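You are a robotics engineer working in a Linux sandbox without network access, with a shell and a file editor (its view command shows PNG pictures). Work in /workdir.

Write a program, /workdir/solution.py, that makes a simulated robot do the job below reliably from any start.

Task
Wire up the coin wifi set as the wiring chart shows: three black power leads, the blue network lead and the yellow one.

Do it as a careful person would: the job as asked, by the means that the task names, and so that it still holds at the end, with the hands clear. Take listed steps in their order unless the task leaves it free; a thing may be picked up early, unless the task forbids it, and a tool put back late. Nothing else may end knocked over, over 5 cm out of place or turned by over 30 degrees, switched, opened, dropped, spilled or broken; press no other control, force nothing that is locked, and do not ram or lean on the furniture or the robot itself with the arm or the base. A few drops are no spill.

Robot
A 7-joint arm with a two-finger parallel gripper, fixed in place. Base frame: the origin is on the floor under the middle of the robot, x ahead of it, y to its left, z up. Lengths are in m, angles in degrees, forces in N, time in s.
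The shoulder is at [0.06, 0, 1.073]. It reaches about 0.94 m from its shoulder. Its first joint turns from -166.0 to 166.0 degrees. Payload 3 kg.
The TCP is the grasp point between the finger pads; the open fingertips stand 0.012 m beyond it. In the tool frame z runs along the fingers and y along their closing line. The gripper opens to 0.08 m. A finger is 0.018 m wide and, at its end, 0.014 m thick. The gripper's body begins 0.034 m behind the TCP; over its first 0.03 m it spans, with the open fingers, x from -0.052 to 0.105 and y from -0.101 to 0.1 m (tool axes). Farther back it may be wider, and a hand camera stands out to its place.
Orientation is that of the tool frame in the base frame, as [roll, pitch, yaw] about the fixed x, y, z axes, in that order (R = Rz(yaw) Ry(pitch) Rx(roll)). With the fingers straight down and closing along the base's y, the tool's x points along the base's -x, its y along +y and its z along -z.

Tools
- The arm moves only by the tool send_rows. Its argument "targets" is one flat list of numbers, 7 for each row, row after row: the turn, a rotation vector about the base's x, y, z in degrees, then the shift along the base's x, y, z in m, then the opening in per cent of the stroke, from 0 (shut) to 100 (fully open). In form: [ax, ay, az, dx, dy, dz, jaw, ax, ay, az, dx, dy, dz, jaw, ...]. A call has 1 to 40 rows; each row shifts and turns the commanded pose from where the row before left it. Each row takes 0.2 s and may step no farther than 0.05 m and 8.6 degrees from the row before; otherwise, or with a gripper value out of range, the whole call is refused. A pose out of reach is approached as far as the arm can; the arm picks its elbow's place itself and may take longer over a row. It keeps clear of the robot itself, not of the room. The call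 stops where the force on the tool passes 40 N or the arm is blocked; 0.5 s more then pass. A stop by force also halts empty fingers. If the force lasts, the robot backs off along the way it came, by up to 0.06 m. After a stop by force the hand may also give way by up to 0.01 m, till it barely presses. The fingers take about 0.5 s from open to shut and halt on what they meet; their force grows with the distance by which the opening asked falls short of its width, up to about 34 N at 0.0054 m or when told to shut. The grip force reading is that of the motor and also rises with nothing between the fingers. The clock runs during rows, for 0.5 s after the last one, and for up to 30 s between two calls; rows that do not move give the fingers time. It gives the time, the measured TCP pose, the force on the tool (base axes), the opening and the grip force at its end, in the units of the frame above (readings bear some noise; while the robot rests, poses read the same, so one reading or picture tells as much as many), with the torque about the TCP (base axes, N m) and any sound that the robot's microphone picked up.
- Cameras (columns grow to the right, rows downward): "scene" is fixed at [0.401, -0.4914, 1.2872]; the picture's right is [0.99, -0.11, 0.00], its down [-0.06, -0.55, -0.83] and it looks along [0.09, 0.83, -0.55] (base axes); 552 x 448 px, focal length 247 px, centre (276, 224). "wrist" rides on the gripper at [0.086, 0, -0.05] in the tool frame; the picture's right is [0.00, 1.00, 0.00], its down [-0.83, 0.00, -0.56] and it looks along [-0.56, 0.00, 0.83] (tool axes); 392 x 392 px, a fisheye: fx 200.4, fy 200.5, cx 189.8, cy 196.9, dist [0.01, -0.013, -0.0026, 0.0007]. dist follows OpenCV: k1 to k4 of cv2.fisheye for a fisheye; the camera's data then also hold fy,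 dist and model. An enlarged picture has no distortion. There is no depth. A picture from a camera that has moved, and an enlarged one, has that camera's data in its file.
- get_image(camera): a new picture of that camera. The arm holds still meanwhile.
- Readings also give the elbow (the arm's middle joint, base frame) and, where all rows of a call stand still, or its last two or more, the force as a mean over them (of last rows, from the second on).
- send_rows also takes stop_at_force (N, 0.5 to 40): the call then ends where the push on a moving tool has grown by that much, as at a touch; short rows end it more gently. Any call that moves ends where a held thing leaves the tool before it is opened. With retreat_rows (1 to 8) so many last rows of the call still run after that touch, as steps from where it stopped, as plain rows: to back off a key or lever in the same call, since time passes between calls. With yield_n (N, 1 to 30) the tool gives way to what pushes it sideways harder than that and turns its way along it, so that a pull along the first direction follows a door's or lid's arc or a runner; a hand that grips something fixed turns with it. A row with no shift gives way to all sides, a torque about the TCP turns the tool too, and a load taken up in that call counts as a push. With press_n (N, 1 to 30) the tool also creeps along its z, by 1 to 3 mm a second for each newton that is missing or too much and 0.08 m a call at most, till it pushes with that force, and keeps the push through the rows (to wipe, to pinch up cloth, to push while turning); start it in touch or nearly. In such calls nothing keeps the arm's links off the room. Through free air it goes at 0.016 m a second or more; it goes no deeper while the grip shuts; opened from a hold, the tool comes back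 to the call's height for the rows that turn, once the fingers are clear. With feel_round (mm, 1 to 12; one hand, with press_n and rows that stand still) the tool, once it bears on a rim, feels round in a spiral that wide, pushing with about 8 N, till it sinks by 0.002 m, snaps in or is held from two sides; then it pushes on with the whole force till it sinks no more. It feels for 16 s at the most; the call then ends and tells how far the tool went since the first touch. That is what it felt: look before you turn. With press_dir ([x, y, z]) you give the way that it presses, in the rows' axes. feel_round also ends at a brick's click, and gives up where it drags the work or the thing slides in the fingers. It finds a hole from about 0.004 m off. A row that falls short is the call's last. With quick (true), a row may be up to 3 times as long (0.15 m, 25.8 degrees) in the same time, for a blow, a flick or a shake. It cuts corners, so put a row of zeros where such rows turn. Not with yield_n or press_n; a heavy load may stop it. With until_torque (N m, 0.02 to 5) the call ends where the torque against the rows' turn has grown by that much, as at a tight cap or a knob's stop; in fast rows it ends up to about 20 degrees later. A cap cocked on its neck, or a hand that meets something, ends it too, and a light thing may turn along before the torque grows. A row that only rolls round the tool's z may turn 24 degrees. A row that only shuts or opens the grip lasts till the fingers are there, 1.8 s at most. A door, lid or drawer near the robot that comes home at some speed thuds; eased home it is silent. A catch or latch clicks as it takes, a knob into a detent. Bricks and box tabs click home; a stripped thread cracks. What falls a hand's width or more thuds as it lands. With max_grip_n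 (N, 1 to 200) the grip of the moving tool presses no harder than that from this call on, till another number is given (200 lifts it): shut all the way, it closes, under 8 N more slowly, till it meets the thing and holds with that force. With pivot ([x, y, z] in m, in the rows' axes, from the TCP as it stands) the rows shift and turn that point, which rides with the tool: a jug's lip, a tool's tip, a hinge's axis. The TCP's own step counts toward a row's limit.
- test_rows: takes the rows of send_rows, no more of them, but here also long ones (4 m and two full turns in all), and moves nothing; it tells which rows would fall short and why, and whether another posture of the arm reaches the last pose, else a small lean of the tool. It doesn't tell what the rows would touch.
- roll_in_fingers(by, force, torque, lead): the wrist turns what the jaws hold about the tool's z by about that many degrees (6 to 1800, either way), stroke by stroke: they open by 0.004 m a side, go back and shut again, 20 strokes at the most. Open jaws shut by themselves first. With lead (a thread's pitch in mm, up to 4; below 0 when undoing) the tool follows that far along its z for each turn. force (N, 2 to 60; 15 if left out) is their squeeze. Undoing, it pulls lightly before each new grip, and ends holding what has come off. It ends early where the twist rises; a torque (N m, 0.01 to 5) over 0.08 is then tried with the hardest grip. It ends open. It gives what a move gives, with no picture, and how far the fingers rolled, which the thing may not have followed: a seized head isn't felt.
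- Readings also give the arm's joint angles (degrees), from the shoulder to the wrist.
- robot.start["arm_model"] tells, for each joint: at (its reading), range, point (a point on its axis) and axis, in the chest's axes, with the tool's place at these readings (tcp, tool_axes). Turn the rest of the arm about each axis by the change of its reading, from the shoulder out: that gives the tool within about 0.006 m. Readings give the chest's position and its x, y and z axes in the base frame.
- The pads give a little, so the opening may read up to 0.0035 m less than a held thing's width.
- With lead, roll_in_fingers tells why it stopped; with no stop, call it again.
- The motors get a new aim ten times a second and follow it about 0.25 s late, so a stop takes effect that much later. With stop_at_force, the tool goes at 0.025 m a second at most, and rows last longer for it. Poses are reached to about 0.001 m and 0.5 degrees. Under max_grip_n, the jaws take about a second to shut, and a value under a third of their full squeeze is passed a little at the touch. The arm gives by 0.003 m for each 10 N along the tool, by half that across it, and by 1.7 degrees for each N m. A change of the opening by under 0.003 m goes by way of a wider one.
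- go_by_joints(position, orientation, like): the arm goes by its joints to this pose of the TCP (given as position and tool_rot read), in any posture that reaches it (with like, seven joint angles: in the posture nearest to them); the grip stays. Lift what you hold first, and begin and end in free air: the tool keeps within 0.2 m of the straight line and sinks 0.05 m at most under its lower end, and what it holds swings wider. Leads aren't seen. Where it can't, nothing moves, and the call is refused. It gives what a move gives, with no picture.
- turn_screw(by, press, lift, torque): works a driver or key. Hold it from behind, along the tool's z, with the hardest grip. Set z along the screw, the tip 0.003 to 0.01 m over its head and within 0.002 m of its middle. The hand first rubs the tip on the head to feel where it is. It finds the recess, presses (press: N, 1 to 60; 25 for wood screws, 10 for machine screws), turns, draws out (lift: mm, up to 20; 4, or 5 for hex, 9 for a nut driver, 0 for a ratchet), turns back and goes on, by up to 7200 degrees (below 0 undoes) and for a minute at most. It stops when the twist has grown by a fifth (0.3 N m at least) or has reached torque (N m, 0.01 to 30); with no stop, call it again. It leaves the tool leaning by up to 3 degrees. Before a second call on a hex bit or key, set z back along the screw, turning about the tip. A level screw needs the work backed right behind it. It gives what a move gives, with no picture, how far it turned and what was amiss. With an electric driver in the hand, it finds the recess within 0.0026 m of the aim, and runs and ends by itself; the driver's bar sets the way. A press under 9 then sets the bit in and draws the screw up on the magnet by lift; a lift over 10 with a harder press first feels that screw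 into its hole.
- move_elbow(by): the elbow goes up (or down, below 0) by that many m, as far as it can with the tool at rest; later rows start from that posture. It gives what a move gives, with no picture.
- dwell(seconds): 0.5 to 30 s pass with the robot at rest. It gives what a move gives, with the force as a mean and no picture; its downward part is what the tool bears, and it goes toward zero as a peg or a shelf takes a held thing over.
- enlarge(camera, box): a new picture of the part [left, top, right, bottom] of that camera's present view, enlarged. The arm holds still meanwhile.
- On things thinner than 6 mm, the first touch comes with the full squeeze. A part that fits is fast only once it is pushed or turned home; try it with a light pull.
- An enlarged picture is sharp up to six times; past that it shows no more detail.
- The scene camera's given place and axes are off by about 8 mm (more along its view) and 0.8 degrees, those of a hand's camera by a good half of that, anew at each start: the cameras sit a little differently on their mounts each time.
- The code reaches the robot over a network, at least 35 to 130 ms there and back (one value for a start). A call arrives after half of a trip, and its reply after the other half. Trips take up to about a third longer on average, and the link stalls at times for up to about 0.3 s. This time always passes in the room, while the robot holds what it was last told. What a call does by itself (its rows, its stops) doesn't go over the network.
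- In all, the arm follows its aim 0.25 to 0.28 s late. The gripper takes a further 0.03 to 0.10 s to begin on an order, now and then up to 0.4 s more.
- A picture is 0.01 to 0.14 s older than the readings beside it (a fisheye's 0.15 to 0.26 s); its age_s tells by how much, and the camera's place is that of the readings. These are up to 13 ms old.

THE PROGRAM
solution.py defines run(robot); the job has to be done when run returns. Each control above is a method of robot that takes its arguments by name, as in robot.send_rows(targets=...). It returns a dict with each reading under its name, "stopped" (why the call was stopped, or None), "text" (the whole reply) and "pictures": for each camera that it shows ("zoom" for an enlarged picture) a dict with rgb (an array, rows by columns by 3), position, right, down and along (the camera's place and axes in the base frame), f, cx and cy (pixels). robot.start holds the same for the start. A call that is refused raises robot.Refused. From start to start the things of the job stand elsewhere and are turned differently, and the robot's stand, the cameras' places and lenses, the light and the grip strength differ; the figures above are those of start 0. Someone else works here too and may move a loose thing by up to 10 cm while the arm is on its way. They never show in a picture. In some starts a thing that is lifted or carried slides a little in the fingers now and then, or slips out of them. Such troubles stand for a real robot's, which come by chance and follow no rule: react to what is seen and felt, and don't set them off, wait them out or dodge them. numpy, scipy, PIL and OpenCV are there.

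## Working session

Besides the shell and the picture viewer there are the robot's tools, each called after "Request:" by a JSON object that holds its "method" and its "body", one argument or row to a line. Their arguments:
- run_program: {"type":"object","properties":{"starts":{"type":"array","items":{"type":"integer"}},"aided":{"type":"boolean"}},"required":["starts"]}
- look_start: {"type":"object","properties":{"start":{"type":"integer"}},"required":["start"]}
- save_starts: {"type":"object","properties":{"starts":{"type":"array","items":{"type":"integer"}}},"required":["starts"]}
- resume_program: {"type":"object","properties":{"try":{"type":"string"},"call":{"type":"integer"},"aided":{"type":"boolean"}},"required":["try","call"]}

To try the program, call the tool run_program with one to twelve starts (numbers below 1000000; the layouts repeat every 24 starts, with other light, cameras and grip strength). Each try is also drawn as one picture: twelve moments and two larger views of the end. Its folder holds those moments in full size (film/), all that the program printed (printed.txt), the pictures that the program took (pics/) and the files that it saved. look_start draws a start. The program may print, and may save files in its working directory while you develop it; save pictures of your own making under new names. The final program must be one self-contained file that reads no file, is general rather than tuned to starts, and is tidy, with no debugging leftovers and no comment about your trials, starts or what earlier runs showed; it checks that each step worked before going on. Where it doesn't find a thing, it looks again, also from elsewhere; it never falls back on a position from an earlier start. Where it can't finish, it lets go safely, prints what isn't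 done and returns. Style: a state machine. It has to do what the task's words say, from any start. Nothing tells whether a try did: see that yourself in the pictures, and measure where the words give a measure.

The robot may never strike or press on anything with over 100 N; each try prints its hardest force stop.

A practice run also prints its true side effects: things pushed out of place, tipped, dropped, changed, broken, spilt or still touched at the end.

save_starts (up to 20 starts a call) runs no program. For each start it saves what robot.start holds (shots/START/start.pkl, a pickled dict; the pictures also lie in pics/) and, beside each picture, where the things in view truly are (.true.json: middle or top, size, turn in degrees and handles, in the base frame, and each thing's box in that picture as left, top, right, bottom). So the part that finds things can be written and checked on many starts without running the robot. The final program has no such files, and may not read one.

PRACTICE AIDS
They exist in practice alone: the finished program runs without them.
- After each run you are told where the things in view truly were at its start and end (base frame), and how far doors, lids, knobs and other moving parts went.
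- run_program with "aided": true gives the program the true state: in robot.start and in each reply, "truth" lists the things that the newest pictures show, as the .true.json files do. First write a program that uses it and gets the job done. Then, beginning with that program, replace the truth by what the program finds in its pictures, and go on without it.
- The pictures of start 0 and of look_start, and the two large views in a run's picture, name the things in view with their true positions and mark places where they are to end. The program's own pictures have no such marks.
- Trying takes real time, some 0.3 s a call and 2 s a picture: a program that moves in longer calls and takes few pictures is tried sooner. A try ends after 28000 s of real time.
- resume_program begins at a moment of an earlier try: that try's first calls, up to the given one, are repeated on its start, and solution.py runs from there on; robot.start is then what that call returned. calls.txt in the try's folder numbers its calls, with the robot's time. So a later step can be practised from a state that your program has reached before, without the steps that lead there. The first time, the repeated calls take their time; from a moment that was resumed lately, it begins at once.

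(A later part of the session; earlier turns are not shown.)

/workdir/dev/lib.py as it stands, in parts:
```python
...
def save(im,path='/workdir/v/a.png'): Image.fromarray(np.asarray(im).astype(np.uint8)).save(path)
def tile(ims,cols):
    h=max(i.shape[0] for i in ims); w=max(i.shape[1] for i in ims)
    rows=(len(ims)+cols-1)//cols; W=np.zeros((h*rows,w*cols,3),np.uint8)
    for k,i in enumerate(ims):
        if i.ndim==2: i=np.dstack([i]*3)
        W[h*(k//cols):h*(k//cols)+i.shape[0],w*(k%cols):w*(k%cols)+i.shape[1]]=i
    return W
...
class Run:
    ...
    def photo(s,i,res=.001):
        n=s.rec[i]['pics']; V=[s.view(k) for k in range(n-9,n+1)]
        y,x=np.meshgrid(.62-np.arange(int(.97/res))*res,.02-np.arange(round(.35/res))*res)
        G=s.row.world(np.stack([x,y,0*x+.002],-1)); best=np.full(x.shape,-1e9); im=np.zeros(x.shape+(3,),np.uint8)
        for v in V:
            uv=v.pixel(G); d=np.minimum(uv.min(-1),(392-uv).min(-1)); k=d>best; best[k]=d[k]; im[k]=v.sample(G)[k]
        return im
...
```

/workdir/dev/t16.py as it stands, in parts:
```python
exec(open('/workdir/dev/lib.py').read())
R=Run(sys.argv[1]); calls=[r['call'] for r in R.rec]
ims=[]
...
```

```bash
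cd /workdir && cat src/h_job.py; cat dev/p_run.py; cat dev/lib.py; cat dev/build.sh dev/lg.sh; ls runs; nproc; free -g
```

```text
# ---------------------------------------------------------------- the job

# The wiring chart; the lead with the least slack comes first.
CHART = [("black", "hub 24 V", "aerial 24 V"), ("black", "hub 9 V", "modem 9 V"), ("black", "hub 5 V", "timer 5 V"),
         ("blue", "modem LAN", "timer NET IN"), ("yellow", "timer NET OUT", "aerial LAN")]
COUNT = {"black": 6, "blue": 2, "yellow": 2}
TRIES = 14                  # for each lead
HOME = -0.0135              # a plug's middle when it is fully in
CARRY_Z = 0.06
AHEAD = np.array([1.0, 0.0, 0.0])
LEVEL = np.zeros(3)

# Camera place, hand angles and devices for the pictures that fix the row and the camera's mount.
SURVEY = [((-0.20, 0.33, 0.17), (0, 15, 0), ("modem", "hub")), ((-0.15, 0.28, 0.19), (40, -15, 0), ("modem",)),
          ((-0.15, 0.28, 0.17), (-45, 0, 10), ("hub",)), ((-0.17, 0.10, 0.12), (0, 20, -15), ("hub", "timer")),
          ((-0.17, -0.06, 0.22), (30, -15, 0), ("timer",)), ((-0.17, -0.10, 0.15), (-25, 10, 15), ("timer", "aerial"))]


def seated(colour, socket):
    return Plug(colour, socket_place(socket) + HOME * AHEAD, 0, 1.0)


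class Job:
    """A state machine: each state is a method that returns the next one, or None at the end."""

    def __init__(self, robot):
        self.arm, self.pairing = Arm(robot), Pairing()
        self.plugged, self.loose, self.failures = {}, [], []
        self.tries = {wire: 0 for wire in CHART}
        self.sheet = self.plug = self.socket = self.grasp = self.held = None

    # ------------------------------------------------ helpers

    def room(self, *more):
        return Room([*self.plugged.values(), *more])

    def travel(self, p, angles, height=0.085, step=0.035):
        arm = self.arm
        angles = np.r_[arm.wrist_yaw(p, angles[0]), angles[1:]]
        stops = self.room().route((arm.p, arm.angles), (p, angles), arm.opening, height)
        return arm.send(arm.rows(stops, step)) and np.linalg.norm(arm.p - p) < 0.01

    def point_camera(self, place, angles):
        self.travel(np.array(place) - hand_axes(*angles) @ CAMERA, angles)
        return self.arm.look()

    def plan(self, plug, room=None):
        failed = [key for old, key in self.failures if old.offset(plug) < 0.01]
        heights = relief(self.sheet, plug, [*self.loose, *self.plugged.values()])
        return plan_grasp(self.sheet, heights, room or self.room(), plug, failed)

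    def mate(self, plug):
        if plug.colour == "black":
            return self.pairing.mate(plug)
        return next((p for p in (*self.loose, *self.plugged.values()) if p.colour == plug.colour and p is not plug), None)

    def holding(self):
        return self.arm.gap > 0.007

    def let_go(self):
        """Open the fingers just clear of a plug and lift them off it."""
        arm = self.arm
        arm.grip(2 * HALF_WIDTH[self.plug.kind] + 0.008)
        arm.move(np.r_[arm.p[:2], max(arm.p[2], 0.05)], step=0.008)

    def grasp_failed(self):
        self.failures.append((self.plug, self.grasp.key))
        self.let_go()
        return self.scan

    # ------------------------------------------------ finding things

    def find_devices(self):
        arm = self.arm
        views = [View(picture) for picture in arm.reply["pictures"].values()]
        arm.move(np.r_[arm.p[:2], 1.1])
        for way in (45, 0, -45, 90, -90, None):
            row, misfit = find_row(views)
            if misfit < 0.7:
                arm.move(row.world([-0.2, 0.1, 0.35]), (row.yaw, 0, 0))
                row, misfit = find_row([arm.look()])
                if misfit < 0.45:
                    arm.work_in(row)
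                    return self.survey
            if way is not None:
                arm.move(0.4 * heading(way) + 1.15 * UP, (way, 15, 0))
                views = [arm.look()]
        print("The coin wifi set was not found.")
        return self.finish

    def survey(self):
        arm, sightings = self.arm, []
        for nearer in (0.0, 0.02, -0.02):
            for place, angles, devices in SURVEY:
                wide = self.point_camera(place + nearer * UP, angles)
                for device in devices:
                    expected = {name: socket_place(name) for name in SOCKETS if name.startswith(device)}
                    view = arm.zoom(wide, np.vstack([p + block(0, 0, 0.025, 0.02) for p in expected.values()]))
                    sightings += [(view, *found) for found in find_sockets(view, arm.frame, expected, 0.025).items()]
            if len(sightings) >= 10:
                row, arm.mount, miss = adjust(sightings, arm.frame)
                arm.work_in(row)
                if len({name.split()[0] for (_, name, _), m in zip(sightings, miss) if m < 0.6}) >= 3 and np.median(miss) < 0.5:
                    return self.scan
        print("The sockets were not found.")
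        return self.finish

    def scan(self):
        arm = self.arm
        wide = self.point_camera((-0.15, 0.12, 0.45), (0, -28, 0))
        tiles = [arm.zoom(wide, [x, y, 0] + block(-0.11, 0.11, 0.116, 0))
                 for y in 0.13 + 0.216 * np.arange(-2, 3) for x in (-0.225, -0.08)]
        self.sheet = Sheet(tiles, arm.frame, (TABLE_EDGE - 0.01, -0.42), (0.005, 0.68), 0.0006)
        self.loose = []
        for colour, count in COUNT.items():
            taken = [plug for plug in self.plugged.values() if plug.colour == colour]
            if len(taken) < count:
                self.loose += find_plugs(self.sheet, colour, count - len(taken), taken)
        plugs = [*self.plugged.values(), *self.loose]
        if any(plug.colour == "black" for plug in self.loose):
            ends = [plug for plug in plugs if plug.colour == "black"]
            self.pairing.update(ends, link_costs(self.sheet, ends, plugs))
        return self.choose

    # ------------------------------------------------ deciding

    def choose(self):
        for wire in CHART:
            colour, *sockets = wire
            empty = [socket for socket in sockets if socket not in self.plugged]
            if not empty or self.tries[wire] >= TRIES:
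                continue
            self.tries[wire] += 1
            if len(empty) == 1:
                plugs = [self.mate(self.plugged[s]) for s in sockets if s in self.plugged]
            else:
                plugs = [p for p in self.loose if p.colour == colour and self.mate(p) not in self.plugged.values()]
            grasps = {plug: self.plan(plug) for plug in plugs if plug in self.loose}
            options = [(self.effort(plug, socket, sockets, grasps), plug, socket)
                       for plug, grasp in grasps.items() if grasp for socket in empty]
            if not options:
                self.tries[wire] += 5
                return self.scan
            _, self.plug, self.socket = min(options, key=lambda option: option[0])
            self.grasp = grasps[self.plug]
            return self.make_way
        return self.finish

    def effort(self, plug, socket, sockets, grasps):
        """Lower for a short carry that leaves the lead's other plug lying where it is easy to take."""
        cost, mate = 0.3 * grasps[plug].cost + 4 * abs(plug.p[1] - SOCKETS[socket][1]), self.mate(plug)
        if mate in grasps:
            other = next(s for s in sockets if s != socket)
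            drag = np.linalg.norm(mate.p - socket_place(socket)) - CABLE_LENGTH[plug.colour] + 0.15
            cost += 0.6 * grasps[mate].cost if grasps[mate] else 6
            cost += 4 * abs(mate.p[1] - SOCKETS[other][1]) + 15 * max(drag, 0)
        return cost

    def make_way(self):
        """First lay aside any plug that the next one would shut in."""
        future = seated(self.plug.colour, self.socket)
        for plug in self.loose:
            if plug is not self.plug and np.linalg.norm(plug.p - future.p) < 0.08 and not self.plan(plug, self.room(future)):
                grasp = self.plan(plug)
                if grasp and grasp.cost < 10:
                    self.plug, self.socket, self.grasp = plug, None, grasp
                    break
        return self.approach

    # ------------------------------------------------ handling a plug

    def approach(self):
        """Look at the plug again from close by."""
        arm, old, room = self.arm, self.plug, self.room()
        angles, arm.opening = np.array([self.grasp.angles[0], 0, 0]), self.grasp.opening
        for ahead in (0.045, 0.02, 0.0):
            p = np.r_[(old.p + ahead * heading(angles[0]))[:2], 0.085]
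            if room.lowest(p, angles, arm.opening) < 0.07:
                break
        if not self.travel(p, angles):
            return self.grasp_failed()
        view = arm.zoom(arm.look(), old.p + block(-0.068, 0.068, 0.06, 0) @ turn(UP, old.yaw).T)
        sheet = Sheet([view], arm.frame, old.p[:2] - 0.08, old.p[:2] + 0.08, 0.0004)
        plug = fit_plug(sheet, old, swing=12)
        if plug.score < 0.3 or plug.offset(old) > 0.008:
            self.failures.append((old, self.grasp.key))
            return self.scan
        others = [Plug(p.colour, p.p + plug.p - old.p, p.yaw) for p in self.loose if p is not old]
        failed = [key for p, key in self.failures if p.offset(old) < 0.01]
        grasp = plan_grasp(sheet, relief(sheet, plug, [plug, *others, *self.plugged.values()]), room, plug, failed)
        if grasp is None:
            self.failures.append((old, self.grasp.key))
            return self.scan
        old.p, old.yaw, self.grasp = plug.p, plug.yaw, grasp
        return self.take

    def take(self):
        arm, grasp, plug = self.arm, self.grasp, self.plug
        arm.opening, above = grasp.opening, grasp.land + 0.014 * UP
        if not self.travel(above + 0.012 * UP, grasp.angles, height=0.07):
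            return self.grasp_failed()
        angles = np.r_[arm.wrist_yaw(above + 0.012 * UP, grasp.angles[0]), grasp.angles[1:]]
        arm.settle(above, angles)
        arm.move(grasp.land, angles, step=0.0012, stop_at_force=3)
        if arm.p[2] > grasp.land[2] + 0.002:
            return self.grasp_failed()
        if not arm.stopped and np.linalg.norm(grasp.land - arm.p) > 0.0006:
            arm.move(grasp.land, angles, stop_at_force=3)
        if np.linalg.norm(grasp.shut - grasp.land) > 0.001:
            arm.move(np.r_[grasp.shut[:2], max(arm.p[2], grasp.shut[2])], step=0.003, stop_at_force=4)
        arm.grip(0)
        self.pairing.moved(plug, plug)
        if abs(arm.gap + 0.001 - 2 * HALF_WIDTH[plug.kind]) > 0.0022:
            return self.grasp_failed()
        self.held = np.array([(plug.p - arm.p) @ heading(plug.yaw), 0, (plug.p[2] - arm.p[2]) / -arm.R[2, 2]])
        arm.move(np.r_[arm.p[:2], 0.035], step=0.006)
        if not self.holding():
            return self.grasp_failed()
        return self.carry if self.socket and not grasp.backwards and abs(self.held[0]) < 0.008 else self.lay_down

    def carry(self):
        arm, home = self.arm, seated(self.plug.colour, self.socket).p - self.held
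        if self.travel(np.r_[-0.075, home[1], CARRY_Z], LEVEL, height=CARRY_Z, step=0.02):
            if arm.move(home - 0.02 * AHEAD, LEVEL, step=0.008) and arm.settle(home - 0.02 * AHEAD, LEVEL):
                return self.insert
        return self.lay_down

    def insert(self):
        arm, home = self.arm, seated(self.plug.colour, self.socket).p - self.held
        arm.heard = ""
        arm.move(arm.p + 0.027 * AHEAD, step=0.0015, stop_at_force=16)
        for spiral in (4, 7):
            if "snap" not in arm.heard and self.holding():
                arm.press(AHEAD, 18, 10, feel_round=spiral)
        if self.holding() and arm.p[0] > home[0] - 0.008:
            x = arm.p[0]
            arm.press(-AHEAD, 3, 5)
            if arm.p[0] > x - 0.005:
                arm.move(arm.p + 0.008 * AHEAD, step=0.001, stop_at_force=14)
                return self.release
        arm.move(np.r_[home[0] - 0.03, arm.p[1:]], step=0.005)
        return self.lay_down

    def release(self):
        self.plugged[self.socket] = seated(self.plug.colour, self.socket)
        self.pairing.moved(self.plug, self.plugged[self.socket])
        self.let_go()
        return self.scan

    def lay_down(self):
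        """Put the plug on a free spot from where it can be taken afresh."""
        arm, plug = self.arm, self.plug
        if self.holding():
            mate = self.mate(plug)
            anchor = mate.p if mate in self.plugged.values() else None
            heights = relief(self.sheet, plug, [*self.loose, *self.plugged.values()])
            spot = free_spot(self.sheet, heights, arm.p, anchor, CABLE_LENGTH[plug.colour] - 0.08)
            self.travel(np.r_[spot, 0.035], (arm.angles[0], 0, 0), height=CARRY_Z, step=0.02)
        if self.holding():
            arm.move(np.r_[arm.p[:2], PLUG_Z + 0.001 - self.held[2]], step=0.002, stop_at_force=3)
            self.pairing.moved(plug, Plug(plug.colour, np.r_[arm.p[:2], PLUG_Z], arm.angles[0] + 180 * self.grasp.backwards))
        else:
            self.pairing.moved(plug, None)
        self.let_go()
        return self.scan

    def finish(self):
        for colour, *sockets in CHART:
            if not all(socket in self.plugged for socket in sockets):
                print(f"Not done: the {colour} lead from {sockets[0]} to {sockets[1]}.")


def run(robot):
    state = Job(robot).find_devices
    while state:
        state = state()


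import pickle, time, traceback
import ctypes
_c = ctypes.CDLL('libc.so.6'); _c.mallopt(-3, 32 << 20); _c.mallopt(-1, 1 << 30); cv2.setNumThreads(1)
LOG = open('log.txt', 'w')
np.set_printoptions(precision=1, suppress=True, linewidth=170)
def log(*a): print(*a, file=LOG, flush=True)
def mm(p): return np.round(np.asarray(p) * 1000, 1)
def pl(p): return p and f"{p.colour[:3]}({p.p[0]*1000:.0f},{p.p[1]*1000:.0f},{p.yaw:.0f}|{p.score:.2f})"
class Spy:
    def __init__(self, robot):
        self.r, self.n, self.pics, self.start, self.Refused, self.truth, self.job = robot, 0, 0, robot.start, robot.Refused, robot.start.get('truth'), None
    def __getattr__(self, name):
        def call(**k):
            out = getattr(self.r, name)(**k); self.n += 1
            if name in ('get_image', 'enlarge'):
                self.pics += 1
                if name == 'get_image': self.truth = out.get('truth')
            elif self.job and (out.get('stopped') or out.get('heard') or len(k) > 1):
                f = self.job.arm.frame
                log('      ', self.n, name[:4], {a: b for a, b in k.items() if a not in ('targets', 'press_dir')}, mm(f.local(out['position'])), 'F', np.array(out['contact_force']) @ f.R, out['finger_gap'], str(out.get('stopped') or '')[:90], out.get('heard', ''))
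            return out
        return call
def run(robot):
    spy = Spy(robot); job = spy.job = Job(spy); arm = job.arm; state = job.find_devices; rec = []; t0 = time.time()
    if 'resume' in globals(): state = resume(job) or state
    while state:
        name = state.__name__
        try: state = state()
        except Exception: log(traceback.format_exc()); print('CRASH', name); break
        f = arm.frame; T = [t for t in spy.truth or [] if 'plug' in t['name']]
        note = ''
        if name == 'survey': note = f'{f.o.tolist()} {f.yaw} {arm.mount.tolist()}'
        if name == 'scan':
            note = ' '.join(map(pl, job.loose)) + f' | in {list(job.plugged)} margin {np.sort(job.pairing.cost)[1]:.1f}'
            if T:
                def near(p): return min(range(len(T)), key=lambda i: np.linalg.norm(f.local(T[i]['centre']) - p.p))
                bad = [pl(p) for p in job.loose if np.linalg.norm(f.local(T[near(p)]['centre']) - p.p) > .008]
                if bad: note += f' FALSE {bad}'
                if len(T) == 10 and any(p.colour == 'black' for p in job.loose):
                    if any(e and job.pairing.mate(e) and near(e) ^ 1 != near(job.pairing.mate(e)) for e in job.pairing.ends): note += ' MISPAIRED'
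                odd = [(mm(f.local(t['centre'])).tolist(), t['tilt']) for t in T if not -.002 < f.local(t['centre'])[2] < .009 and f.local(t['centre'])[0] < -.016]
                if odd: note += f' RAISED {odd}'
            if len(job.loose) + len(job.plugged) < 10: note += ' MISSING'
            rec.append(dict(pics=spy.pics, call=spy.n, truth=spy.truth, o=f.o, yaw=f.yaw, mount=arm.mount, plugged={s: p.colour for s, p in job.plugged.items()}))
            pickle.dump(rec, open('rec.pkl', 'wb'))
        if name in ('make_way', 'approach') and job.grasp:
            g = job.grasp; note = f'{pl(job.plug)} -> {job.socket} cost {g.cost:.1f} {g.key} roll {g.angles[2]} open {g.opening} z {g.shut[2]*1000:.1f} slide {np.linalg.norm(g.land-g.shut)*1000:.0f}'
        if name == 'take': note = f'gap {arm.gap} held {None if job.held is None else mm(job.held)}'
        if name == 'carry' and state == job.insert and T:
            w = arm.look(); arm.zoom(w, arm.p + box_edges(-.032, .032, -.01, .01, 0.006, .012) @ arm.R.T)
            T = [t for t in spy.truth if 'plug' in t['name']]
            t = min(T, key=lambda t: np.linalg.norm(f.local(t['centre']) - arm.p)); note = f"true held {mm(f.local(t['centre']) - arm.p)} tilt {t['tilt']} pic {spy.pics} j {arm.reply['joint angles']}"
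        if name == 'scan' and len(rec) > 5 and len(rec[-6]['plugged']) >= len(job.plugged): print('STUCK'); state = None
        if name != 'choose' or state != job.make_way: log(spy.n, f"{arm.reply['clock']:.0f}s/{time.time()-t0:.0f}", name, '>', state and state.__name__, note)
    print('plugged', len(job.plugged), 'tries', list(job.tries.values()))
import glob, json, os, pickle, sys, time
from PIL import Image
for _f in sorted(glob.glob('/workdir/src/*.py')):
    exec(compile(open(_f).read(), _f, 'exec'))
def loadpic(path):
    path=path.replace('.png','')
    d=json.load(open(path+'.json')); d['rgb']=np.array(Image.open(path+'.png').convert('RGB')); return d
def load(path,mount=None): return View(loadpic(path),mount)
def save(im,path='/workdir/v/a.png'): Image.fromarray(np.asarray(im).astype(np.uint8)).save(path)
def tile(ims,cols):
    h=max(i.shape[0] for i in ims); w=max(i.shape[1] for i in ims)
    rows=(len(ims)+cols-1)//cols; W=np.zeros((h*rows,w*cols,3),np.uint8)
    for k,i in enumerate(ims):
        if i.ndim==2: i=np.dstack([i]*3)
        W[h*(k//cols):h*(k//cols)+i.shape[0],w*(k%cols):w*(k%cols)+i.shape[1]]=i
    return W
np.set_printoptions(precision=4,suppress=True,linewidth=170)
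class Run:
    def __init__(s,name):
        s.dir=sorted(glob.glob(f'/workdir/runs/{name}*'))[-1]; s.rec=pickle.load(open(s.dir+'/rec.pkl','rb'))
        s.files=[f for f in sorted(glob.glob(s.dir+'/pics/*.png'),key=lambda f:int(os.path.basename(f).split('_')[0])) if not os.path.basename(f).startswith('000')]
        r=s.rec[0]; s.row=Frame(r['o'],r['yaw']); s.mount=r['mount']
    def view(s,k): return load(s.files[k-1],s.mount)
    def sheet(s,i):
        n=s.rec[i]['pics']; return Sheet([s.view(k) for k in range(n-9,n+1)],s.row,(-.31,-.42),(0.005,.68),.0006)
    def plugged(s,i): return {k:seated(c,k) for k,c in s.rec[i]['plugged'].items()}
    def loose(s,i,sh):
        L=[]
        for c,n in COUNT.items():
            t=[p for p in s.plugged(i).values() if p.colour==c]
            if len(t)<n: L+=find_plugs(sh,c,n-len(t),t)
        return L
    def photo(s,i,res=.001):
        n=s.rec[i]['pics']; V=[s.view(k) for k in range(n-9,n+1)]
        y,x=np.meshgrid(.62-np.arange(int(.97/res))*res,.02-np.arange(round(.35/res))*res)
        G=s.row.world(np.stack([x,y,0*x+.002],-1)); best=np.full(x.shape,-1e9); im=np.zeros(x.shape+(3,),np.uint8)
        for v in V:
            uv=v.pixel(G); d=np.minimum(uv.min(-1),(392-uv).min(-1)); k=d>best; best[k]=d[k]; im[k]=v.sample(G)[k]
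        return im
def pl(p): return p and f"{p.colour[:3]}({p.p[0]*1000:.0f},{p.p[1]*1000:.0f},{p.yaw:.0f}|{p.score:.2f})"
def show(sh):
    im=np.full(sh.shape+(3,),255.)
    for lay,c in ((sh.metal,(255,0,255)),(sh.ink['black'],(0,0,0)),(sh.ink['blue'],(0,80,255)),(sh.ink['yellow'],(230,180,0))):
        im=im*(1-lay[...,None])+lay[...,None]*c
    im[sh.seen==0]=(200,255,200)
    return np.ascontiguousarray(im.astype(np.uint8))
def draw(sh,P,im):
    for p in P:
        for part in p.parts():
            k=(sh.flat(part)-sh.lo)/sh.res
            cv2.polylines(im,[cv2.convexHull(np.round(k[:,::-1]*8).astype(np.int32))],True,(255,0,0),1,cv2.LINE_AA,3)
    return im
import ctypes
_c = ctypes.CDLL('libc.so.6'); _c.mallopt(-3, 32 << 20); _c.mallopt(-1, 1 << 30); cv2.setNumThreads(1)
#!/bin/bash
cd /workdir; cat src/*.py "$@" > solution.py; python3 -m py_compile solution.py
#!/bin/bash
sed -e 's/stopped in row \([0-9]*\): the force on the tool changed by as much as was asked; the commanded p.\{0,5\} */FS\1 /' -e "s/'stop_at_force'/saf/;s/'press_n'/press/;s/'feel_round'/feel/;s/it sank and bears again, or is held from two sides; the commanded pose/sank/;s/| in \[.*\]\( margin\)/\1/" /workdir/runs/$1*/log.txt | grep -v -e 'insert > release' -e 'release > scan' -e 'make_way > app'
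003_start8
004_start0
004_start22
004_start4
004_start8
005_start8
006_start8
007_start0
007_start1
007_start22
007_start4
007_start7
007_start8
008_start8
009_start24
009_start27
009_start34
009_start46
010_start27
011_start27
2
               total        used        free      shared  buff/cache   available
Mem:               3           0           3           0           0           3
Swap:              0           0           0
```

```bash
cd /workdir && ls; ls runs/011_start27 | head -30; ls shots | head -40; ls dev; bash dev/lg.sh 011 | cut -c1-220 | head -150
```

```text
__pycache__
dev
pics
runs
shots
solution.py
src
start0
v
calls.txt
film
film.png
log.txt
pics
printed.txt
rec.pkl
solution.py
0
1
10
11
12
13
14
15
16
17
18
19
2
20
21
22
23
3
4
5
6
7
8
9
build.sh
cam.py
lg.sh
lib.py
mont.py
p_cal.py
p_run.py
p_survey.py
p_x1.py
p_x2.py
p_x3.py
p_x4.py
p_x5.py
rowq.json
t1.py
t10.py
t11.py
t12.py
t13.py
t14.py
t15.py
t16.py
t17.py
t2.py
t3.py
t4.py
t5.py
t6.py
t7.py
t8.py
t9.py
4 6s/5 find_devices > survey 
31 28s/22 survey > scan [0.40706133664609306, 0.4558886727385103, 0.7401254278644945] 44.98852515799377 [0.0087319973429499, 0.0007381318814978176, 0.007186259455658827, -0.0067609391344526796, -0.005830677938544007, -0.
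44 33s/40 scan > choose bla(-46,187,-108|0.67) bla(-90,99,74|0.67) bla(-84,199,-108|0.66) bla(-128,110,74|0.64) bla(-226,149,-88|0.59) bla(-266,146,-88|0.55) blu(-131,267,-81|0.88) blu(-171,262,-82|0.87) yel(-56,-16,103|
48 51s/47 approach > take bla(-226,151,-88|0.59) -> hub 24 V cost 0.1 (0, 0, False) roll 0.0 open 0.02 z 13.2 slide 0
       53 send {saf: 3} [-226.4  150.8   13.5] F [ 0.1 -0.5 -0.1] 0.0199  
       54 send {saf: 3} [-226.6  152.7   12.5] F [ 0.   0.  -0.1] 0.0199  
56 61s/52 take > carry gap 0.0109 held [ 2.   0.  -6.7]
65 71s/63 carry > insert true held [ 1.8 -0.3 -6.3] tilt 90 pic 31 j [76.6, 38.5, -2.0, 111.3, 3.1, 30.7, 27.3]
       66 send {saf: 16} [-16.3 225.7  32.1] F [-1.4 -0.7  1.5] 0.0109 FS17 p
       67 send {press: 3} [-16.3 225.6  32. ] F [3.8 1.3 1.6] 0.0109  
       68 send {saf: 14} [-16.3 225.6  32. ] F [-1.2 -0.6  2.4] 0.0109 FS6 
83 84s/86 scan > choose bla(-46,187,-108|0.69) bla(-90,99,73|0.67) bla(-84,200,-108|0.67) bla(-128,110,74|0.64) bla(-267,146,-86|0.59) blu(-170,262,-82|0.86) blu(-131,268,-81|0.68) yel(-56,-16,103|0.88) yel(-95,-26,103|0
87 99s/90 approach > take bla(-267,147,-87|0.59) -> aerial 24 V cost 0.1 (0, 0, False) roll 0.0 open 0.02 z 13.2 slide 0
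       90 send {saf: 3} [-267.4  146.9   13.8] F [-0.3 -1.   0.8] 0.0198  
       91 send {saf: 3} [-267.2  150.2   12.7] F [-0.2 -1.2  0.3] 0.0198  
93 108s/95 take > carry gap 0.011 held [ 3.3  0.  -6.6]
103 120s/113 carry > insert true held [ 2.3  0.  -6.1] tilt 90 pic 46 j [39.2, 32.3, -9.4, 124.3, 12.4, 24.2, -25.0]
       104 send {saf: 16} [ -16.5 -232.4   32.3] F [-0.6  0.4  0.1] 0.011 FS18 p
       105 send {press: 3} [ -16.6 -232.5   32.3] F [ 4.   1.1 -0.9] 0.011  
       106 send {saf: 14} [ -16.6 -232.5   32.3] F [-1.4  0.3  0.5] 0.011 FS8 
121 135s/137 scan > choose bla(-84,199,-109|0.70) bla(-90,99,74|0.67) bla(-46,187,-108|0.66) bla(-120,106,66|0.60) blu(-129,265,-93|0.88) blu(-126,150,-55|0.66) yel(-56,-16,103|0.88) yel(-95,-25,103|0.86)  margin 22.2
125 150s/143 approach > take bla(-46,188,-108|0.66) -> None cost 2.9 (0, 0, True) roll 8.0 open 0.02 z 16.4 slide 0
       132 send {saf: 3} [-46.3 189.1  15.5] F [ 0.4 -0.1  0.7] 0.0199 FS12 
134 171s/151 take > lay_down gap 0.0105 held [ 1.1  0.  -9.5]
       136 send {saf: 3} [-130.4  210.1   17.7] F [-0.4 -0.4  0.9] 0.0105  
138 178s/168 lay_down > scan 
       139 send {} [-113.2  162.7  232.6] F [-0.8 -0.   0.6] 0.0194  thud
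152 188s/191 scan > choose bla(-119,106,64|0.71) bla(-237,124,-118|0.66) bla(-90,99,74|0.65) bla(-86,143,-79|0.64) blu(-129,266,-94|0.88) blu(-111,152,-51|0.49) yel(-56,-16,103|0.87) yel(-95,-25,103|0.85)  margin 25.0
156 202s/198 approach > take bla(-90,100,74|0.65) -> hub 9 V cost 6.9 (0, -1, True) roll -4.0 open 0.02 z 16.4 slide 20
       159 send {saf: 3} [-96.9  78.4  16.3] F [-0.2  0.8  0.4] 0.0194  
       160 send {saf: 4} [-91.   97.5  16.3] F [0.3 0.7 0.1] 0.0194  
162 212s/205 take > carry gap 0.0105 held [  2.4   0.  -10.3]
168 219s/215 carry > insert true held [  3.    0.4 -10.5] tilt 90 pic 74 j [56.6, 36.1, 12.9, 116.8, -15.7, 28.6, 36.2]
       169 send {saf: 16} [-16.6 175.6  35.6] F [-0.8 -0.2  0.9] 0.0105 FS18 p
       170 send {press: 3} [-16.8 175.6  35.4] F [4.1 1.3 0.3] 0.0105  
       171 send {saf: 14} [-16.6 175.6  35.5] F [1.  1.  0.5] 0.0105 FS7 
186 232s/242 scan > choose bla(-117,117,43|0.66) bla(-86,143,-77|0.66) bla(-236,124,-118|0.64) blu(-129,265,-94|0.89) blu(-110,152,-52|0.47) yel(-56,-16,103|0.87) yel(-95,-25,103|0.85)  margin 25.0
190 246s/249 approach > take bla(-120,116,43|0.66) -> modem 9 V cost 1.4 (0, 0, False) roll 0.0 open 0.02 z 16.6 slide 0
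       194 send {saf: 3} [-121.4  115.1   17. ] F [0.1 0.6 0.2] 0.0203  
       195 send {saf: 3} [-121.7  114.4   16.4] F [1.1 0.3 1.3] 0.0203  
197 256s/263 take > carry gap 0.0105 held [  2.2   0.  -10.6]
206 266s/287 carry > insert true held [ 1.6 -0.1 -9. ] tilt 97 pic 89 j [82.1, 59.9, 11.1, 70.1, -12.6, 51.4, 50.6]
       207 send {saf: 16} [-18.  450.4  33.6] F [ 4.7  1.3 -3.1] 0.0105 FS15 p
       208 send {press: 3} [-18.  450.4  33.6] F [ 2.9  0.8 -4.2] 0.0105  
       209 send {saf: 14} [-16.7 450.5  33.8] F [ 0.1  0.  -3.6] 0.0105 FS8 
224 281s/313 scan > choose bla(-86,141,-77|0.68) bla(-253,176,-110|0.58) blu(-110,158,-67|0.99) blu(-129,266,-94|0.89) yel(-56,-16,103|0.88)  margin 15.3 MISSING
228 295s/318 approach > take bla(-86,143,-75|0.68) -> timer 5 V cost 7.3 (0, 1, True) roll 4.0 open 0.02 z 16.4 slide 30
       234 send {saf: 3} [-79.5 114.2  16.2] F [-0.3 -0.4  0.2] 0.0195  
       235 send {saf: 3} [-79.  115.4  17.2] F [ 1.  -0.1  0.3] 0.0195  
       236 send {saf: 4} [-86.4 143.9  17.5] F [-0.   0.4  0.5] 0.0195  
238 309s/327 take > carry gap 0.0105 held [  1.7   0.  -11.4]
247 318s/341 carry > insert true held [  1.    0.1 -11.7] tilt 91 pic 104 j [45.4, 31.7, 12.4, 125.1, -15.4, 24.8, 25.3]
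       248 send {saf: 16} [-15.1  60.4  36.8] F [-4.2  1.1  2.4] 0.0105 FS18 p
       249 send {press: 3} [-15.4  60.2  36.6] F [ 2.2  2.8 -2.4] 0.0105  
       250 send {saf: 14} [-15.2  60.3  36.7] F [-0.4  1.  -0.1] 0.0105 FS7 
265 331s/363 scan > choose bla(-253,175,-113|0.60) blu(-112,174,-65|0.98) blu(-129,265,-93|0.88) yel(-56,-16,103|0.87) yel(-95,-26,103|0.86)  margin 13.2
270 349s/369 approach > take bla(-254,177,-112|0.60) -> hub 5 V cost 0.1 (0, 0, False) roll 0.0 open 0.02 z 13.2 slide 0
       273 send {saf: 3} [-252.2  179.3   13. ] F [0.1 0.1 0.4] 0.0207  
       274 send {saf: 3} [-253.6  179.    14.3] F [-0.3  0.8  0.3] 0.0207  
276 358s/375 take > carry gap 0.0103 held [ 1.9  0.  -7.9]
286 372s/399 carry > insert true held [ 2.  -0.4 -8. ] tilt 90 pic 119 j [102.8, 45.4, -25.3, 103.9, 29.8, 37.7, 15.2]
       287 send {saf: 16} [-15.8 275.5  33.8] F [-2.4 -0.1  1.9] 0.0103 FS18 p
       288 send {press: 3} [-15.9 275.5  33.7] F [2.3 0.9 2.8] 0.0103  
       289 send {saf: 14} [-15.9 275.5  33.7] F [-0.9 -0.4  2.9] 0.0103 FS7 
304 387s/414 scan > choose blu(-112,174,-65|0.98) blu(-129,265,-94|0.89) yel(-56,-16,103|0.87) yel(-95,-26,103|0.85)  margin 13.2
308 394s/418 approach > take yel(-57,-14,103|0.87) -> None cost 3.0 (0, 0, True) roll -8.0 open 0.023 z 16.6 slide 0
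       312 send {saf: 3} [-58.7 -14.7  15.8] F [-0.3  0.4 -0.1] 0.0224 FS12 
314 403s/423 take > lay_down gap 0.0138 held [  0.8   0.  -10.7]
       316 send {saf: 3} [-141.   -40.2   17.7] F [ 0.8  0.6 -0.3] 0.0138  
318 411s/431 lay_down > scan 
331 416s/439 scan > choose blu(-112,174,-65|0.97) blu(-129,265,-94|0.88) yel(-97,-25,91|0.88) yel(-140,-39,120|0.86)  margin 13.2
335 421s/441 approach > take blu(-112,175,-65|0.97) -> timer NET IN cost 1.4 (0, 0, False) roll 0.0 open 0.023 z 16.6 slide 0
       339 send {saf: 3} [-113.6  177.5   16.6] F [-0.6  0.4  0.7] 0.0228  
       340 send {saf: 3} [-112.6  177.1   16.8] F [ 0.4 -0.4  0.8] 0.0228  
342 431s/455 take > carry gap 0.0139 held [  2.1   0.  -10.8]
351 440s/475 carry > insert true held [  0.9   0.1 -10. ] tilt 95 pic 147 j [70.3, 30.8, -15.0, 127.4, 19.2, 23.8, -5.5]
       352 send {saf: 16} [-13.6   0.3  34.1] F [-1.2 -0.1  0.5] 0.0138 FS18 p
       353 send {press: 3} [-13.6   0.3  34.1] F [ 4.1  1.  -2.2] 0.0138  
       354 send {saf: 14} [-13.5   0.3  34.3] F [-0.2  0.8  0.6] 0.0138 FS7 
369 454s/493 scan > choose blu(-84,282,4|0.75) yel(-140,-40,120|0.85) yel(-97,-25,91|0.85)  margin 13.2
373 460s/496 approach > take blu(-85,283,4|0.75) -> modem LAN cost 1.4 (0, 0, False) roll 0.0 open 0.023 z 16.6 slide 0
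       379 send {saf: 3} [-86.  284.6  28. ] F [ 0.1 -0.1  2.1] 0.0229 FS6 
381 469s/508 take > scan gap 0.023 held [  2.1   0.  -10.8]
394 473s/515 scan > choose blu(-85,282,5|0.75) yel(-97,-25,91|0.86) yel(-140,-40,120|0.84)  margin 13.2
398 479s/518 approach > take blu(-85,284,5|0.75) -> modem LAN cost 2.9 (0, 0, True) roll 4.0 open 0.023 z 18.3 slide 0
       402 send {saf: 3} [-86.6 282.7  27.8] F [ 0.5 -0.5  1.9] 0.023 FS7 
404 487s/528 take > scan gap 0.023 held [  2.1   0.  -10.8]
417 491s/535 scan > choose blu(-84,284,7|0.75) yel(-97,-25,92|0.87) yel(-140,-40,120|0.85)  margin 13.2
421 497s/538 approach > take blu(-85,285,7|0.75) -> modem LAN cost 4.2 (0, 1, False) roll 0.0 open 0.023 z 16.6 slide 20
       425 send {saf: 3} [-66.6 287.9  22.9] F [ 0.3 -0.6  0.5] 0.023 FS10 
427 505s/550 take > scan gap 0.023 held [  2.1   0.  -10.8]
440 509s/557 scan > choose blu(-84,282,7|0.73) yel(-97,-25,91|0.87) yel(-140,-40,121|0.84)  margin 13.2
444 515s/560 approach > take blu(-85,284,7|0.73) -> modem LAN cost 4.2 (0, -1, False) roll 0.0 open 0.023 z 16.6 slide 20
       450 send {saf: 3} [-105.8  281.    18.5] F [ 0.1 -0.1  1. ] 0.023 FS13 
       451 send {saf: 4} [-86.9 283.6  17.7] F [-0.5 -0.2  1.7] 0.0234  
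       452 send {} [-86.9 282.7  20.5] F [ 0.8  0.8 -0.4] 0.0003 stopped in row 1: the force on the tool passed its limit at 179 N (the readings are from a 
454 529s/587 take > scan gap 0.023 held [  2.1   0.  -10.8]
       455 send {} [-99.5 120.  365.3] F [ 0.4  0.4 -0.1] 0.023  pop
467 533s/601 scan > choose blu(-49,313,36|1.00) yel(-97,-25,91|0.86) yel(-140,-40,121|0.81)  margin 13.2 RAISED [([-66.5, 109.0, 295.9], 22)]
471 539s/610 approach > take blu(-50,314,35|1.00) -> modem LAN cost 3.0 (0, 0, True) roll -4.0 open 0.023 z 18.6 slide 0
       477 send {saf: 3} [-52.5 314.5  18. ] F [ 0.1 -0.1  0.6] 0.023  
       478 send {saf: 3} [-50.7 313.8  19.5] F [-0.1 -0.4 -0.2] 0.023  
480 550s/625 take > carry gap 0.0142 held [  1.4   0.  -13.4]
489 558s/647 carry > insert true held [  3.9   0.4 -12.1] tilt 94 pic 214 j [92.8, 51.5, -8.1, 85.0, 9.5, 44.5, 36.0]
       490 send {saf: 16} [-17.1 389.8  38. ] F [ 3.9 -0.2 -1.5] 0.0142 FS15 p
       491 send {press: 3} [-17.3 389.9  38.3] F [ 2.2 -0.9 -2.7] 0.0142  
       492 send {saf: 14} [-17.3 390.   38.6] F [-1.6 -1.7 -0.2] 0.014 FS8 
507 572s/683 scan > choose yel(-97,-25,91|0.86) yel(-140,-40,121|0.84)  margin 13.2 RAISED [([-87.7, 96.3, 300.9], 9)]
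511 578s/694 approach > take yel(-98,-23,92|0.86) -> timer NET OUT cost 1.8 (0, 0, True) roll -4.0 open 0.023 z 15.5 slide 0
       517 send {saf: 3} [-98.1 -24.1  16.3] F [-0.4 -1.2  2.1] 0.023  
       518 send {saf: 3} [-98.7 -25.   15.7] F [-0.8 -0.6  1.5] 0.023  
520 589s/724 take > carry gap 0.0144 held [ 2.1  0.  -9.7]
529 598s/757 carry > insert true held [ 4.3  0.4 -9.2] tilt 90 pic 229 j [72.3, 32.0, -22.4, 128.0, 28.4, 24.7, -17.8]
       530 send {saf: 16} [-16.5 -59.7  34.9] F [ 0.4  0.5 -0.3] 0.0143 FS17 p
       531 send {press: 3} [-16.6 -59.7  34.8] F [ 3.3  0.7 -1.1] 0.0143  
       532 send {saf: 14} [-16.6 -59.7  34.8] F [-1.3 -0.2  0.1] 0.0143 FS7 
547 613s/800 scan > choose   margin 13.2 RAISED [([-99.7, 153.5, 321.9], 52), ([-141.4, 92.0, 42.9], 17)] MISSING
547 613s/800 choose > scan 
560 617s/812 scan > choose   margin 13.2 RAISED [([-100.4, 152.8, 321.9], 52), ([-141.4, 92.0, 42.9], 17)] MISSING
560 617s/812 choose > scan 
573 621s/823 scan > choose   margin 13.2 RAISED [([-100.4, 152.8, 320.9], 51), ([-141.4, 92.0, 42.9], 17)] MISSING
573 621s/823 choose > scan 
586 625s/835 scan > choose   margin 13.2 RAISED [([-100.4, 152.8, 320.9], 51), ([-141.4, 92.0, 42.9], 17)] MISSING
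586 625s/835 choose > finish 
586 625s/835 finish > None 
```

View /workdir/start0/pics/000_scene.png

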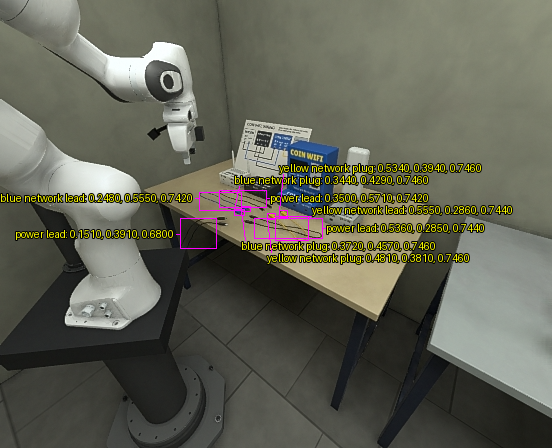

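```bash
cd /workdir && cat dev/t16.py; cat > dev/t18.py <<'E'
exec(open('/workdir/dev/lib.py').read())
r=Run(sys.argv[1]); ims=[]
for c in sys.argv[2:]:
    i=[k for k,x in enumerate(r.rec) if x['call']==int(c)][0]
    im=r.photo(i,.001).copy(); cv2.putText(im,c,(5,20),0,.6,(255,0,0),2); ims.append(im)
save(tile(ims,1 if len(ims)<4 else 2))
E
python3 dev/t18.py 011 44 121 186 265 331 369; cat shots/0/pics/000_scene.true.json | head -60; ls shots/0 shots/0/pics
```

```text
exec(open('/workdir/dev/lib.py').read())
R=Run(sys.argv[1]); calls=[r['call'] for r in R.rec]
ims=[]
for c in map(int,sys.argv[2:]):
    i=calls.index(c); n=R.rec[i]['pics']
    a=R.photo(i); b=R.view(min(n+2,len(R.files))).rgb; w=R.view(n-10).rgb
    ims.append(np.hstack([a,cv2.resize(b,(350,350)),cv2.resize(w,(350,350))]))
save(np.vstack(ims))
{"time_s": 0.0, "things": [{"name": "power lead", "centre": [0.35, 0.571, 0.742], "corners": [[0.467, 0.485, 0.746], [0.267, 0.664, 0.742], [0.248, 0.641, 0.742], [0.432, 0.465, 0.746]], "top_z": 0.746, "box": [219, 190, 266, 207]}, {"name": "power plug", "centre": [0.443, 0.447, 0.746], "size": [0.012, 0.012, 0.046], "yaw": -149.0, "tilt": 90, "foot_top_z": [0.74, 0.752]}, {"name": "power plug", "centre": [0.477, 0.467, 0.746], "size": [0.012, 0.012, 0.046], "yaw": -149.0, "tilt": 90, "foot_top_z": [0.74, 0.752]}, {"name": "power lead", "centre": [0.536, 0.285, 0.744], "corners": [[0.651, 0.238, 0.742], [0.424, 0.369, 0.746], [0.404, 0.336, 0.746], [0.642, 0.213, 0.744]], "top_z": 0.748, "box": [254, 218, 322, 238]}, {"name": "power plug", "centre": [0.385, 0.346, 0.746], "size": [0.012, 0.012, 0.046], "yaw": 63.0, "tilt": 90, "foot_top_z": [0.739, 0.753]}, {"name": "power plug", "centre": [0.406, 0.38, 0.746], "size": [0.012, 0.012, 0.046], "yaw": 58.0, "tilt":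 90, "foot_top_z": [0.739, 0.753]}, {"name": "power lead", "centre": [0.151, 0.391, 0.68], "corners": [[0.252, 0.387, 0.746], [0.093, 0.416, 0.58], [0.076, 0.388, 0.594], [0.26, 0.349, 0.746]], "top_z": 0.747, "box": [180, 218, 216, 248]}, {"name": "power plug", "centre": [0.28, 0.343, 0.746], "size": [0.012, 0.012, 0.046], "yaw": 73.0, "tilt": 90, "foot_top_z": [0.739, 0.753]}, {"name": "power plug", "centre": [0.273, 0.386, 0.746], "size": [0.012, 0.012, 0.046], "yaw": 86.0, "tilt": 90, "foot_top_z": [0.738, 0.754]}, {"name": "blue network lead", "centre": [0.248, 0.555, 0.742], "corners": [[0.356, 0.473, 0.746], [0.171, 0.651, 0.742], [0.153, 0.635, 0.742], [0.327, 0.445, 0.746]], "top_z": 0.746, "box": [199, 192, 241, 210]}, {"name": "blue network plug", "centre": [0.344, 0.429, 0.746], "size": [0.015, 0.012, 0.05], "yaw": -136.0, "tilt": 90, "foot_top_z": [0.74, 0.752], "box": [234, 209, 244, 215]}, {"name": "blue network plug", "centre": [0.372, 0.457, 0.746], "size": [0.015, 0.012, 0.05], "yaw": -136.0, "tilt": 90, "foot_top_z": [0.74, 0.752], "box": [241, 206, 250, 211]}, {"name": "yellow network lead", "centre": [0.555, 0.286, 0.744], "corners": [[0.545, 0.374, 0.746], [0.492, 0.361, 0.747], [0.566, 0.212, 0.742], [0.599, 0.226, 0.743]], "top_z": 0.747, "box": [275, 216, 308, 240]}, {"name": "yellow network plug", "centre": [0.481, 0.381, 0.746], "size": [0.015, 0.012, 0.05], "yaw": 29.0, "tilt": 88, "foot_top_z": [0.74, 0.753], "box": [267, 213, 275, 219]}, {"name": "yellow network plug", "centre": [0.534, 0.394, 0.746], "size": [0.015, 0.012, 0.05], "yaw": 28.0, "tilt": 90, "foot_top_z": [0.74, 0.752], "box": [279, 210, 287, 217]}]}shots/0:
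pics
start.pkl

shots/0/pics:
000_scene.json
000_scene.png
000_scene.true.json
000_wrist.json
000_wrist.png
000_wrist.true.json
```

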